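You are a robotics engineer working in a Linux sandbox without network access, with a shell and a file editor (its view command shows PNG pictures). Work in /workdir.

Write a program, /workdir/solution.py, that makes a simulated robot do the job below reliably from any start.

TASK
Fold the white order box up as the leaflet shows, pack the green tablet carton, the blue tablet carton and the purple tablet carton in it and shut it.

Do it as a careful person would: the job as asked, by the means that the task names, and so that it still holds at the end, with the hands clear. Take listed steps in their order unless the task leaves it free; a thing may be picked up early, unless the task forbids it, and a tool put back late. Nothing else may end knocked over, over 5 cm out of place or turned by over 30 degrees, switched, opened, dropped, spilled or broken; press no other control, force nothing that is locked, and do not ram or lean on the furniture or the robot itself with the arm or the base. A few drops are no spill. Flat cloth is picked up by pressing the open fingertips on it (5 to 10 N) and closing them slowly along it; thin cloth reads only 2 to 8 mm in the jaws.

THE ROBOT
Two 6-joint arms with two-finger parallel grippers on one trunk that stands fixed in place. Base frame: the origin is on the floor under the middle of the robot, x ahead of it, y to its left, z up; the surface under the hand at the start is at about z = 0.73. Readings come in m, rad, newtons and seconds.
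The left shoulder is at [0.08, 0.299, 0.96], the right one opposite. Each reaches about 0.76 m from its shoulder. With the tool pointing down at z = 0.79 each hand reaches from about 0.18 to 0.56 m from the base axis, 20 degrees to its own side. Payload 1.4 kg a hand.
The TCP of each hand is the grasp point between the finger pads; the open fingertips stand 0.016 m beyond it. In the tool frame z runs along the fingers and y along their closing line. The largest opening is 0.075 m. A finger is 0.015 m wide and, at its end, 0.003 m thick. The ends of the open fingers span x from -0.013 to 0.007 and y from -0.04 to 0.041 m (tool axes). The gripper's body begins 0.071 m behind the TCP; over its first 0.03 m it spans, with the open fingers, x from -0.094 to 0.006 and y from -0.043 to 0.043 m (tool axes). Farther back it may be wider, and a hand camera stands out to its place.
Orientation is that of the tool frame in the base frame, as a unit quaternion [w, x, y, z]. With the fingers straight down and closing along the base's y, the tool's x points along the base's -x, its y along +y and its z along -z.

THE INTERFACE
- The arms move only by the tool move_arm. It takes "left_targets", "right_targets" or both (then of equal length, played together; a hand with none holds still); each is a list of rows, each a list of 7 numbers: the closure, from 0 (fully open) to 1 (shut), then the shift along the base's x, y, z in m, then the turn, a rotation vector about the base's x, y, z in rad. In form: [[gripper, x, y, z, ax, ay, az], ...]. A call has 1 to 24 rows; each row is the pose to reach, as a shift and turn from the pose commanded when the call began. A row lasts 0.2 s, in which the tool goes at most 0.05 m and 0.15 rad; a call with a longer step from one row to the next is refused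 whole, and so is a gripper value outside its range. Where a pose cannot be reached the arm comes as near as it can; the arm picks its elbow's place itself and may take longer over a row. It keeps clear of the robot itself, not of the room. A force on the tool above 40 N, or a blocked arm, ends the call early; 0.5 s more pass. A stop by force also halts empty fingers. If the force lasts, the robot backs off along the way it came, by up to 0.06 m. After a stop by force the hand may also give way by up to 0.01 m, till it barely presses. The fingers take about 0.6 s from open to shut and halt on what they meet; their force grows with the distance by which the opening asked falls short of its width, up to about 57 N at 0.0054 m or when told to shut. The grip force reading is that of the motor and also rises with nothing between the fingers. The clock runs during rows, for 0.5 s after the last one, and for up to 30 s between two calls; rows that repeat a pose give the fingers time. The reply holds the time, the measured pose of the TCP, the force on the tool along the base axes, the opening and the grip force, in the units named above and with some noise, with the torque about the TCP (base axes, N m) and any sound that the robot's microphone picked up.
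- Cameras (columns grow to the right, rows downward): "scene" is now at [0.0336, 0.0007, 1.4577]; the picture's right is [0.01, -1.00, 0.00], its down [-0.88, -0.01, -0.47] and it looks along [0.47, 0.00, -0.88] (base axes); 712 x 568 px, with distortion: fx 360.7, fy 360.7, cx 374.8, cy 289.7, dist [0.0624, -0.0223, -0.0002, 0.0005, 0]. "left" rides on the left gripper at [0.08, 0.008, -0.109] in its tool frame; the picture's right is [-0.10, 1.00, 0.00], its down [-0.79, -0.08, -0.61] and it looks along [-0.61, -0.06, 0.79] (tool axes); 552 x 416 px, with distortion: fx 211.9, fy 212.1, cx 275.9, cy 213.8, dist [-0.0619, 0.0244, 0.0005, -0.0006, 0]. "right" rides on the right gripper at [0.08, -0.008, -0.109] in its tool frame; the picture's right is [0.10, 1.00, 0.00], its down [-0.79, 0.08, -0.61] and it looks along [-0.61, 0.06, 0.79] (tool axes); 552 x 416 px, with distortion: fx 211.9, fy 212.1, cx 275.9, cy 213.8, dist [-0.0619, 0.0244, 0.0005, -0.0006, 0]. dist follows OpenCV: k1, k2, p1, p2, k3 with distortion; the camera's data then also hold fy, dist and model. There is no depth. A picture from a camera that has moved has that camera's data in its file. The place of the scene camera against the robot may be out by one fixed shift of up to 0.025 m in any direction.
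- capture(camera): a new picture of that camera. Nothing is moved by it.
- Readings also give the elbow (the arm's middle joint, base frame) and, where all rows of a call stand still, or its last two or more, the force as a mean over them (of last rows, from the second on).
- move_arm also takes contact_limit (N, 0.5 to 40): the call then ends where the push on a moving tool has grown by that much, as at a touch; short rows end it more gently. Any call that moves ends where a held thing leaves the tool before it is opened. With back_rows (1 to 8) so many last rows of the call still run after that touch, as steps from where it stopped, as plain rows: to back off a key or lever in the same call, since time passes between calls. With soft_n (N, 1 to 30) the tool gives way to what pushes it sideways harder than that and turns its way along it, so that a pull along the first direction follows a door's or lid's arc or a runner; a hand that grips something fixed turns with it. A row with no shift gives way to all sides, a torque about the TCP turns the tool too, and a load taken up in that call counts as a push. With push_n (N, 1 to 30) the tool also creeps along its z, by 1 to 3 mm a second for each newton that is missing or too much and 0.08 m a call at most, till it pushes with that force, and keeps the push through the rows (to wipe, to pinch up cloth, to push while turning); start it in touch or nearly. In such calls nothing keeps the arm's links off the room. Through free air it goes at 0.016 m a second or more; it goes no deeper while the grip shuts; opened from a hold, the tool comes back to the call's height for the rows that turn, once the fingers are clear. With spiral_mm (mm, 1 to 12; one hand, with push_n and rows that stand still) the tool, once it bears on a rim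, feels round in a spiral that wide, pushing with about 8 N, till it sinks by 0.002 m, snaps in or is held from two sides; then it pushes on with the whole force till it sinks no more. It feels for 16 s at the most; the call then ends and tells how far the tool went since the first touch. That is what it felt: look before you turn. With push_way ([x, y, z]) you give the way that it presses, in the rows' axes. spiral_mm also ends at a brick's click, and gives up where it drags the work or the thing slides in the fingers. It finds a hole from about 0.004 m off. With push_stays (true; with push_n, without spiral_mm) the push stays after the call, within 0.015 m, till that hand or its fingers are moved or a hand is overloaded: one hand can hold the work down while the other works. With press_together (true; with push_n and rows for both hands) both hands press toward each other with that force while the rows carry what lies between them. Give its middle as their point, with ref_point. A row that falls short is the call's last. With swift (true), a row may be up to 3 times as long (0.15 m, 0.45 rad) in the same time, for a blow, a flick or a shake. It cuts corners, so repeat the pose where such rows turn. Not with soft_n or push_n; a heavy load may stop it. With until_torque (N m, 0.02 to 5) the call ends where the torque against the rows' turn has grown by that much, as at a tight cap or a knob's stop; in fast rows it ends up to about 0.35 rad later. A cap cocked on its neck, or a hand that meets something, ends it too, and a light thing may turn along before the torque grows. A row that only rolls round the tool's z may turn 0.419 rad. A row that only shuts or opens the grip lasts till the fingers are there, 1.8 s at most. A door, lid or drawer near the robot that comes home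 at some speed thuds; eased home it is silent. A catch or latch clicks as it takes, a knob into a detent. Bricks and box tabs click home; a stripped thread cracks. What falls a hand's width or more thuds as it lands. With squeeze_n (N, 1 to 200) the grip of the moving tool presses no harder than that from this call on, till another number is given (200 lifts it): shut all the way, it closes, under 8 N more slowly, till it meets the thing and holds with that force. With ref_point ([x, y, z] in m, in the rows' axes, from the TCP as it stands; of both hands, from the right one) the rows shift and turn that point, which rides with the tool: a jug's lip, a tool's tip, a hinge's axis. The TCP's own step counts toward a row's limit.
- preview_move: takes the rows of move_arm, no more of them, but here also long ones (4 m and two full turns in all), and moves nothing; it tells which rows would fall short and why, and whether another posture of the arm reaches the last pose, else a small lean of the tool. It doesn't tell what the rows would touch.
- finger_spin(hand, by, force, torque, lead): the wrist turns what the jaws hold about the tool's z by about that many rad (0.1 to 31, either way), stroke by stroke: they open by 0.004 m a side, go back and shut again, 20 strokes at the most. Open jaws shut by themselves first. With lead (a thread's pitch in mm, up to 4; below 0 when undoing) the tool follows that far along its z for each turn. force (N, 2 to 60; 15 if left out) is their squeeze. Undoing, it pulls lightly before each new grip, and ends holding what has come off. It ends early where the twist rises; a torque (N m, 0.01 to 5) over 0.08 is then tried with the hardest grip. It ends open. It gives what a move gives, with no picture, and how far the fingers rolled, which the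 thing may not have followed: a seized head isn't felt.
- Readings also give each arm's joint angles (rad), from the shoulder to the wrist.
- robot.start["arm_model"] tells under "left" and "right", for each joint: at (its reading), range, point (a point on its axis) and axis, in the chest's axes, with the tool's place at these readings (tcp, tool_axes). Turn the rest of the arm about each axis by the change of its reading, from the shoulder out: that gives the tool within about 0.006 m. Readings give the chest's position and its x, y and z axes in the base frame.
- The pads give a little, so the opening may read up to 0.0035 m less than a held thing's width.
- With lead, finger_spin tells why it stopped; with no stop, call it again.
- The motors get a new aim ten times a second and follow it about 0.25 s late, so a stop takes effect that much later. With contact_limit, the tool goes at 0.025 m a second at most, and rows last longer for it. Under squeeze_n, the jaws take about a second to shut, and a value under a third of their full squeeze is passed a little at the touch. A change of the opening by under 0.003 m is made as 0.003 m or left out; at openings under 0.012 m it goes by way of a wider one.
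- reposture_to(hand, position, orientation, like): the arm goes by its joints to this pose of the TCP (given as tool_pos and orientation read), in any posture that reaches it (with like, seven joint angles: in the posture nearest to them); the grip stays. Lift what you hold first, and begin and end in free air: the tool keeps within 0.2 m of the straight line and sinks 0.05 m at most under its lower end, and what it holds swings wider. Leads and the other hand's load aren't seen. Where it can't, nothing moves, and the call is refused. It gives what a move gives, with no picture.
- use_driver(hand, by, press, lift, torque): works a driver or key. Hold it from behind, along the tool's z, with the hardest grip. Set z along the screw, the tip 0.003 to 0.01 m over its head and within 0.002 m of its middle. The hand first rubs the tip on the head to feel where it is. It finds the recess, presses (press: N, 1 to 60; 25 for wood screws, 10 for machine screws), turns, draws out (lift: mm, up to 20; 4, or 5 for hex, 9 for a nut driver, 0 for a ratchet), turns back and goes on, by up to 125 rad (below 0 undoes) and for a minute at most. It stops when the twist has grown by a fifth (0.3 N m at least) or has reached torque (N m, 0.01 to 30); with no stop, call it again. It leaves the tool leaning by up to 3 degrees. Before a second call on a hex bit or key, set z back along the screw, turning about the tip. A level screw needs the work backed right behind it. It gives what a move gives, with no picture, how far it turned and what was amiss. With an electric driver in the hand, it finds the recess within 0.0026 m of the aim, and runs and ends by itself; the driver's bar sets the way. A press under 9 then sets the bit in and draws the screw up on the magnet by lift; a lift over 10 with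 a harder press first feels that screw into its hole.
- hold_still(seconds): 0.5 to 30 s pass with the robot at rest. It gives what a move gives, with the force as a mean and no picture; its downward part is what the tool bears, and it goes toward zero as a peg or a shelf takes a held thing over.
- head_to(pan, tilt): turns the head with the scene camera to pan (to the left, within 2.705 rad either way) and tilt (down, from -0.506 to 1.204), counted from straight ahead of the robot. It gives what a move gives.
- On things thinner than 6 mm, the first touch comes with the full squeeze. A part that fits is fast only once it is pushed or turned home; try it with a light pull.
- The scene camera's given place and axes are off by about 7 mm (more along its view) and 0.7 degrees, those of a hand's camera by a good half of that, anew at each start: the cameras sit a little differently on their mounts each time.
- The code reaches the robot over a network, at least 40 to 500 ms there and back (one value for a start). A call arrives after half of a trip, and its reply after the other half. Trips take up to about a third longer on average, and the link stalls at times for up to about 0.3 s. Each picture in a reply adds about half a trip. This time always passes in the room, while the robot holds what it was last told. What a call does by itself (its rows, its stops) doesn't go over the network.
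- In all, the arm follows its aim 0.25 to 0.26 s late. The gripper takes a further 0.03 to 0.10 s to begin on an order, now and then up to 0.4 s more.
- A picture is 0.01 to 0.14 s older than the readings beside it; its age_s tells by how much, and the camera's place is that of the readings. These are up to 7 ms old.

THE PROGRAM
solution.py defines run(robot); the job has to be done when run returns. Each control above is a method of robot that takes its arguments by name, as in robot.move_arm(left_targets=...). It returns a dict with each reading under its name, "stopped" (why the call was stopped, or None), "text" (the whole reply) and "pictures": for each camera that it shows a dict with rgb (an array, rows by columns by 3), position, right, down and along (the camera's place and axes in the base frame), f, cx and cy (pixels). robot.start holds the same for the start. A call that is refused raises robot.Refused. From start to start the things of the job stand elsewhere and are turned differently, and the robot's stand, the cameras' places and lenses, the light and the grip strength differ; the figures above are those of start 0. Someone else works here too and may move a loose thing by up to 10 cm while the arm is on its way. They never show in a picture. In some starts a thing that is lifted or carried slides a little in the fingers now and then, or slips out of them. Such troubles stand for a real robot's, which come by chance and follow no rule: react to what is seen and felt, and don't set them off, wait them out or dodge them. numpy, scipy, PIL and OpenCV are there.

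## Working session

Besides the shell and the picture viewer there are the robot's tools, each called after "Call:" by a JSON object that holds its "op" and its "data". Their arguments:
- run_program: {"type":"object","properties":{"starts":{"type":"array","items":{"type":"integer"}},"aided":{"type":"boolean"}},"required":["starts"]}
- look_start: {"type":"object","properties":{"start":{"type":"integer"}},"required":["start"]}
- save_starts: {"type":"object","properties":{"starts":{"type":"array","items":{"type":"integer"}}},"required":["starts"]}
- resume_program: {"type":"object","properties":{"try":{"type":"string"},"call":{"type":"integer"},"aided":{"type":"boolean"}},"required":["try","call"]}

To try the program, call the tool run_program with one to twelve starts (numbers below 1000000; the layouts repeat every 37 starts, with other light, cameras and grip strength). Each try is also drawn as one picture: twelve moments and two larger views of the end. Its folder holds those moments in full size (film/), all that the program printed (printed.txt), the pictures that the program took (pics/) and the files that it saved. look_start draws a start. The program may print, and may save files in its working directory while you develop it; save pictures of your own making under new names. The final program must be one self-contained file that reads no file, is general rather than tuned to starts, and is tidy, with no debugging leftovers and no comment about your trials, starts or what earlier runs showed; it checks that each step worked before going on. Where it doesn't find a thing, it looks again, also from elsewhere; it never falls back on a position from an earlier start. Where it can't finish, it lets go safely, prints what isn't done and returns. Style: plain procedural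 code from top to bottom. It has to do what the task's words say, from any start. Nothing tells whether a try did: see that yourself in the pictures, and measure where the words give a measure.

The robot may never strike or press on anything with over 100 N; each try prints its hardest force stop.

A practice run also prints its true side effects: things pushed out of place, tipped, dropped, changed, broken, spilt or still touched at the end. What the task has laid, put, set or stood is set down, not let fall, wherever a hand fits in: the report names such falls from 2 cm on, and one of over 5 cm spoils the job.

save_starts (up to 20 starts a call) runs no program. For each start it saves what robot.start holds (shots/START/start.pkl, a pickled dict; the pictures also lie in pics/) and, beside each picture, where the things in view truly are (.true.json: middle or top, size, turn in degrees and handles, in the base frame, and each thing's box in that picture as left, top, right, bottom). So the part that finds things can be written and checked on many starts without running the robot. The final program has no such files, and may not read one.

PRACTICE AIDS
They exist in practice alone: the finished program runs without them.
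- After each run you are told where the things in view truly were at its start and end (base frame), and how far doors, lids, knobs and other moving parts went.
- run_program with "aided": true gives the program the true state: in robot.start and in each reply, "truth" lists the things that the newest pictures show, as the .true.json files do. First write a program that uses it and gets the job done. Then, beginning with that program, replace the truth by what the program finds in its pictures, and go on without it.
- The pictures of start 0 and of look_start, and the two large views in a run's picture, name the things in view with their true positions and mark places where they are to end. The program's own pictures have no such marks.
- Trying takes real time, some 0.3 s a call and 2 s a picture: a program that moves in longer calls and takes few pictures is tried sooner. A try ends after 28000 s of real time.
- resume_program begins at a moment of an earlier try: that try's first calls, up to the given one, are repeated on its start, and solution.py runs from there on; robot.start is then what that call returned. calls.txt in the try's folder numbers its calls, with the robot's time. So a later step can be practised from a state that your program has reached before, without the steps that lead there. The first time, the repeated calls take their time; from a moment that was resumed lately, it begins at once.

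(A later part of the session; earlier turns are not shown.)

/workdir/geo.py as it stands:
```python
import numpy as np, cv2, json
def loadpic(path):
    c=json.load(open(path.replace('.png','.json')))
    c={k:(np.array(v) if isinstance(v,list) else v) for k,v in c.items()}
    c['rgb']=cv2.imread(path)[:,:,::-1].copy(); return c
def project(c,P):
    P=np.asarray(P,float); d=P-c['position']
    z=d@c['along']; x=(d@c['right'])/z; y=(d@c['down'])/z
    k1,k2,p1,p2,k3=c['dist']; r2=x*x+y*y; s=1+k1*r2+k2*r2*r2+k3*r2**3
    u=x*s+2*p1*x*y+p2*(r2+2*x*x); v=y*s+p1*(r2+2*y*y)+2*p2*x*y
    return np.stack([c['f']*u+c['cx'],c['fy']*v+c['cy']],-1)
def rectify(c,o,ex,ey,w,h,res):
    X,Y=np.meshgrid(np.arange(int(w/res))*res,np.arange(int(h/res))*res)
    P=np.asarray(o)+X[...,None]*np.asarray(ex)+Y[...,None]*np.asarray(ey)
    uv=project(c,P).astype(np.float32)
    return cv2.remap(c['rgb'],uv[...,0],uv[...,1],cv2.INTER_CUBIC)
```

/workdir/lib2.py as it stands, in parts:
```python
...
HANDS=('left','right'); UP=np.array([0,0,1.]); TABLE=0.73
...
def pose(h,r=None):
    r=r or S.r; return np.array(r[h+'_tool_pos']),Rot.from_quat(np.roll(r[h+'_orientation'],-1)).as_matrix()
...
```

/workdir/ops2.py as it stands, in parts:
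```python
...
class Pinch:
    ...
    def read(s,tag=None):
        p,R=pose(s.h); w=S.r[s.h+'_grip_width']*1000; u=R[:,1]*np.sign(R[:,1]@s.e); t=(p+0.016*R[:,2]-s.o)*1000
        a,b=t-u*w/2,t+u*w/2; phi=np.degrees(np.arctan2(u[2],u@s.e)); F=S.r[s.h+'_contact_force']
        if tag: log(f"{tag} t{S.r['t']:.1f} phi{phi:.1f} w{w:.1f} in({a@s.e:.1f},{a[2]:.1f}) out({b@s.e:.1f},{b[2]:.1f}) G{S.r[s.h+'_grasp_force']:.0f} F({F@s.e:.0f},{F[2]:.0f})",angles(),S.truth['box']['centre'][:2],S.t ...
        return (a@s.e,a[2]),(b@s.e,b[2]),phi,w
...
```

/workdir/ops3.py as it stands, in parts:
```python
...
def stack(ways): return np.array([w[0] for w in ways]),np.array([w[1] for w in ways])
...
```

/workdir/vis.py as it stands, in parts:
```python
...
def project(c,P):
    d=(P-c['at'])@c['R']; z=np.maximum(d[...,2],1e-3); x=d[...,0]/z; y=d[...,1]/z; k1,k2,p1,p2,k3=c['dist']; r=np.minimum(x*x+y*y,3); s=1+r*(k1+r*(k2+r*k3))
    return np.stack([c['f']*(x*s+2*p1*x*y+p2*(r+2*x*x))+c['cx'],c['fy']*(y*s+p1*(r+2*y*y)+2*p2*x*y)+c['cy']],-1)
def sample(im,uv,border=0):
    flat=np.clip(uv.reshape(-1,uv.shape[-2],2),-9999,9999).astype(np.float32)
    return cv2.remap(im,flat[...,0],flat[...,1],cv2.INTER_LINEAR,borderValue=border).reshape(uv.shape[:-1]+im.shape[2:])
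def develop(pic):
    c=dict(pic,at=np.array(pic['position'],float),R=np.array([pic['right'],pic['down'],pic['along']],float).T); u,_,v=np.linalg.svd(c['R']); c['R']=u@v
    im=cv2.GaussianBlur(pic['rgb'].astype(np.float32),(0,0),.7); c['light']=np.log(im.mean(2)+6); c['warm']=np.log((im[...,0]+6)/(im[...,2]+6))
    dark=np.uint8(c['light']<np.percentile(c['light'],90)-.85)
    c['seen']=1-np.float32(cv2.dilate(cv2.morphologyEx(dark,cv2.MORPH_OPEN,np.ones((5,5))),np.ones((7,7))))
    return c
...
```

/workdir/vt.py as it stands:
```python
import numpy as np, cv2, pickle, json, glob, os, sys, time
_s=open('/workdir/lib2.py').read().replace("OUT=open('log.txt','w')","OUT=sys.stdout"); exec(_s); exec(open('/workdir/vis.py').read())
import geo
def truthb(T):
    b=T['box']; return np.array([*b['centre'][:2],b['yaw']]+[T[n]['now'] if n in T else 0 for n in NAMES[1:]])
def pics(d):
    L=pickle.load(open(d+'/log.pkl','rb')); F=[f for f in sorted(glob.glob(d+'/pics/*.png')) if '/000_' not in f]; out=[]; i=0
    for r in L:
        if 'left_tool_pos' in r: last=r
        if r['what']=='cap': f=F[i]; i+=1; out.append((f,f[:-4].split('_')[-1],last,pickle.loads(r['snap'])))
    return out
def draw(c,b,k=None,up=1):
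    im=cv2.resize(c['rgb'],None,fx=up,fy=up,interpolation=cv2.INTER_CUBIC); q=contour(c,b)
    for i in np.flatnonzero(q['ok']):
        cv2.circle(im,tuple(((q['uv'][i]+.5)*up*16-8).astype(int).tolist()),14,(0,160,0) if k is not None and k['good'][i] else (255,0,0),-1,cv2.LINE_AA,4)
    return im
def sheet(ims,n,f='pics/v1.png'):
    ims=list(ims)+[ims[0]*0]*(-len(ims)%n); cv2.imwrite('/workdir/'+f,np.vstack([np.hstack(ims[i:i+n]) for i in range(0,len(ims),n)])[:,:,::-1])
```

View /workdir/pics/v1.png

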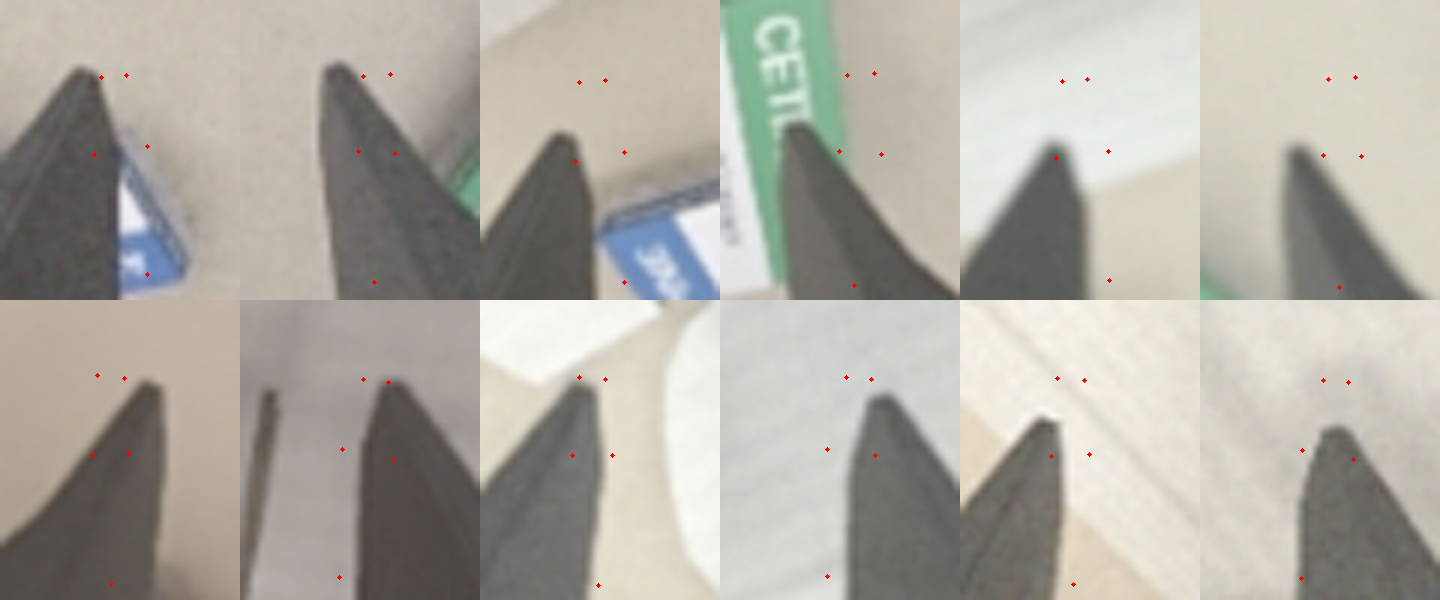

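```bash
cd /workdir; cat > t5.py <<'E'
exec(open('vt.py').read())
def apex(c,uv0):
    o=(uv0-[22,22]).astype(int); L=c['light'][o[1]:o[1]+44,o[0]:o[0]+44]; hi=np.percentile(L[:10],50); lo=np.percentile(L[-8:],10)
    if hi-lo<.8 or L[:8].min()<hi-.45: return None
    g=cv2.resize(np.exp(L),None,fx=8,fy=8,interpolation=cv2.INTER_CUBIC); m=np.uint8(g<(np.exp(hi)+np.exp(lo))/2); n,lab,st,_=cv2.connectedComponentsWithStats(m); m=lab==1+st[1:,4].argmax()
    v=np.flatnonzero(m.any(1))[0]; u=np.flatnonzero(m[v+16]).mean()
    return o+(np.array([u,v])+.5)/8-.5
for h in HANDS:
    rows=[]
    for n in range(37):
        st=pickle.load(open(f'shots/{n}/start.pkl','rb')); c=develop(st['pictures'][h]); p,R=pose(h,st)
        uv=project(c,np.array([[.0062,s*.039,.0155] for s in(-1,1)])@R.T+p); a=[apex(c,u) for u in uv]
        if a[0] is None or a[1] is None: continue
        rows.append(np.r_[a[0],a[1],uv.ravel(),(c['at']-p)@R*1000,c['f'],c['cx'],c['cy'],c['R'][:,2]@R*57.3])
    A=np.array(rows); print(h,len(A)); print(' seen',A[:,:4].mean(0).round(1),A[:,:4].std(0).round(1)); print(' proj',A[:,4:8].mean(0).round(1),A[:,4:8].std(0).round(1)); print(' diff',(A[:,:4]-A[:,4:8]).mean(0).round(1),(A[:,:4]-A[:,4:8]).std(0).round(1)); print(' cam',A[:,8:].mean(0).round(1),A[:,8:].std(0).round(1))
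    print(' sep seen',np.hypot(*(A[:,:2]-A[:,2:4]).T).std().round(2),np.hypot(*(A[:,:2]-A[:,2:4]).T).mean().round(2),'proj',np.hypot(*(A[:,4:6]-A[:,6:8]).T).mean().round(2))
E
python3 t5.py
```

```text
left 18
 seen [219.7 191.8 334.2 181.8] [5.7 3.5 5.9 3.7]
 proj [219.4 192.4 332.6 182.9] [1.1 0.8 1.3 0.9]
 diff [ 0.3 -0.6  1.6 -1.1] [5.4 3.8 5.8 4.1]
 cam [  80.1    7.8 -109.7  211.9  275.9  213.8  -34.9   -3.4   45.3] [0.8 0.8 0.5 0.  0.  0.  0.  0.1 0. ]
 sep seen 8.45 114.98 proj 113.63
right 31
 seen [217.  183.  332.1 193.3] [5.8 3.6 3.5 3.1]
 proj [219.2 182.9 332.6 192.5] [0.8 0.5 0.8 0.5]
 diff [-2.2  0.1 -0.5  0.8] [6.  3.9 3.5 3.2]
 cam [  80.1   -7.9 -109.5  211.9  275.9  213.8  -34.9    3.4   45.3] [0.5 0.5 0.5 0.  0.  0.  0.1 0.1 0. ]
 sep seen 4.5 115.55 proj 113.77
```

```bash
cd /workdir; cat >> vis.py <<'E'
def rays(c,uv):
    x=cv2.undistortPoints(np.array(uv,float).reshape(-1,1,2),np.array([[c['f'],0,c['cx']],[0,c['fy'],c['cy']],[0,0,1]]),np.array(c['dist'],float))[:,0]
    return np.c_[x,np.ones(len(x))]@c['R'].T
E
cat > t5.py <<'E'
exec(open('vt.py').read())
def apex(c,uv0):
    o=(uv0-[22,22]).astype(int); L=c['light'][o[1]:o[1]+44,o[0]:o[0]+44]; hi=np.percentile(L[:10],50); lo=np.percentile(L[-8:],10)
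    if hi-lo<.8 or L[:8].min()<hi-.3: return None
    g=cv2.resize(np.exp(L),None,fx=8,fy=8,interpolation=cv2.INTER_CUBIC); m=np.uint8(g<(np.exp(hi)+np.exp(lo))/2); n,lab,st,_=cv2.connectedComponentsWithStats(m); m=lab==1+st[1:,4].argmax()
    v=np.flatnonzero(m.any(1))[0]; u=np.flatnonzero(m[v+16]).mean()
    a=o+(np.array([u,v])+.5)/8-.5; X,Y=np.meshgrid(np.arange(-30,30,.25),np.arange(-6,32,.25))
    return a,(np.exp(sample(c['light'],np.stack([X,Y],-1)+a))-np.exp(lo))/(np.exp(hi)-np.exp(lo))
A={0:[],1:[]}; Pm={0:[],1:[]}
for n in range(37):
  st=pickle.load(open(f'shots/{n}/start.pkl','rb'))
  for h in HANDS:
    c=develop(st['pictures'][h]); p,R=pose(h,st); uv=project(c,np.array([[.0062,s*.039,.0155] for s in(-1,1)])@R.T+p)
    for i in(0,1):
        a=apex(c,uv[i])
        if a is None: continue
        if h=='left': A[i].append(a[0]); Pm[i].append(a[1])
        else: A[1-i].append([2*c['cx']-a[0][0],a[0][1]]); Pm[1-i].append(np.roll(a[1][:,::-1],1,1))
st=pickle.load(open('shots/0/start.pkl','rb')); c=develop(st['pictures']['left']); p,R=pose('left',st); c['R']=R.T@c['R']; c['at']=np.array([.08,.008,-.1095]); print(c['R'])
for i,s in((0,-1),(1,1)):
    a=np.median(A[i],0); print(len(A[i]),a,1.48*np.median(abs(np.array(A[i])-a),0)); m=np.median(Pm[i],0)<.5
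    for dv in(.3,1,2,4,7,10,13,16,20,25):
        u=np.flatnonzero(m[int((dv+6)*4)])/4-30; 
        if len(u)==0: continue
        inner,outer=(u.max(),u.min()) if i==0 else (u.min(),u.max())
        d=rays(c,[a+[inner,dv],a+[outer,dv]]); pi=c['at']+d[0]*(s*.0375-c['at'][1])/d[0,1]; po=c['at']+d[1]*(.007-c['at'][0])/d[1,0]; pz=c['at']+d[0]*(.016-c['at'][2])/d[0,2]
        print('  ',dv,'inner',(pi*1000).round(1),(pz*1000).round(1),'outer',(po*1000).round(1))
E
python3 t5.py
```

```text
[[-0.0965 -0.7886 -0.6072]
 [ 0.9953 -0.0755 -0.0602]
 [ 0.0017 -0.6102  0.7922]]
61 [219.7375 192.3125] [4.255 3.7  ]
   0.3 inner [  6.6 -37.5  15. ] [  6.  -37.9  16. ] outer [  7.  -38.9  14.6]
   1 inner [  5.  -37.5  16.6] [  5.4 -37.3  16. ] outer [  7.  -39.4  13.8]
   2 inner [  4.  -37.5  17. ] [  4.5 -37.2  16. ] outer [  7.  -39.7  12.5]
   4 inner [  2.4 -37.5  16.8] [  2.9 -37.2  16. ] outer [  7.  -40.1  10.1]
   7 inner [ -0.4 -37.5  17. ] [  0.3 -37.1  16. ] outer [  7.  -40.7   6.5]
   10 inner [ -2.8 -37.5  16.8] [ -2.3 -37.2  16. ] outer [  7.  -41.4   3.1]
   13 inner [ -5.3 -37.5  16.5] [ -4.9 -37.3  16. ] outer [  7.  -41.8  -0.1]
   16 inner [ -6.7 -37.5  14.7] [ -7.6 -38.   16. ] outer [  7.  -42.5  -3.3]
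   20 inner [ -9.  -37.5  12.9] [-11.2 -38.7  16. ] outer [  7.  -43.1  -7.3]
   25 inner [-11.3 -37.5   9.9] [-15.9 -39.8  16. ] outer [  7.  -44.1 -12.1]
43 [334.175  182.5625] [6.1975 3.885 ]
   0.3 inner [10.7 37.5  8.6] [ 6.4 39.4 16. ] outer [ 7.  40.5 14.7]
   1 inner [ 8.8 37.5 11.1] [ 5.9 38.7 16. ] outer [ 7.  40.8 13.7]
   2 inner [ 7.4 37.5 12.2] [ 5.1 38.4 16. ] outer [ 7.  41.2 12.3]
   4 inner [ 5.7 37.5 12.5] [ 3.6 38.3 16. ] outer [ 7.  41.7  9.7]
   7 inner [ 3.7 37.5 12. ] [ 1.2 38.5 16. ] outer [ 7.  42.4  5.8]
   10 inner [ 1.3 37.5 12.1] [-1.3 38.4 16. ] outer [ 7.  43.   2.1]
   13 inner [-0.8 37.5 11.5] [-3.8 38.6 16. ] outer [ 7.  43.5 -1.4]
   16 inner [-2.4 37.5 10.2] [-6.3 38.9 16. ] outer [ 7.  44.3 -4.8]
   20 inner [-4.6 37.5  8.7] [-9.8 39.3 16. ] outer [ 7.  45.  -9.1]
   25 inner [-7.1 37.5  6.4] [-14.4  40.   16. ] outer [  7.   46.5 -14.2]
```

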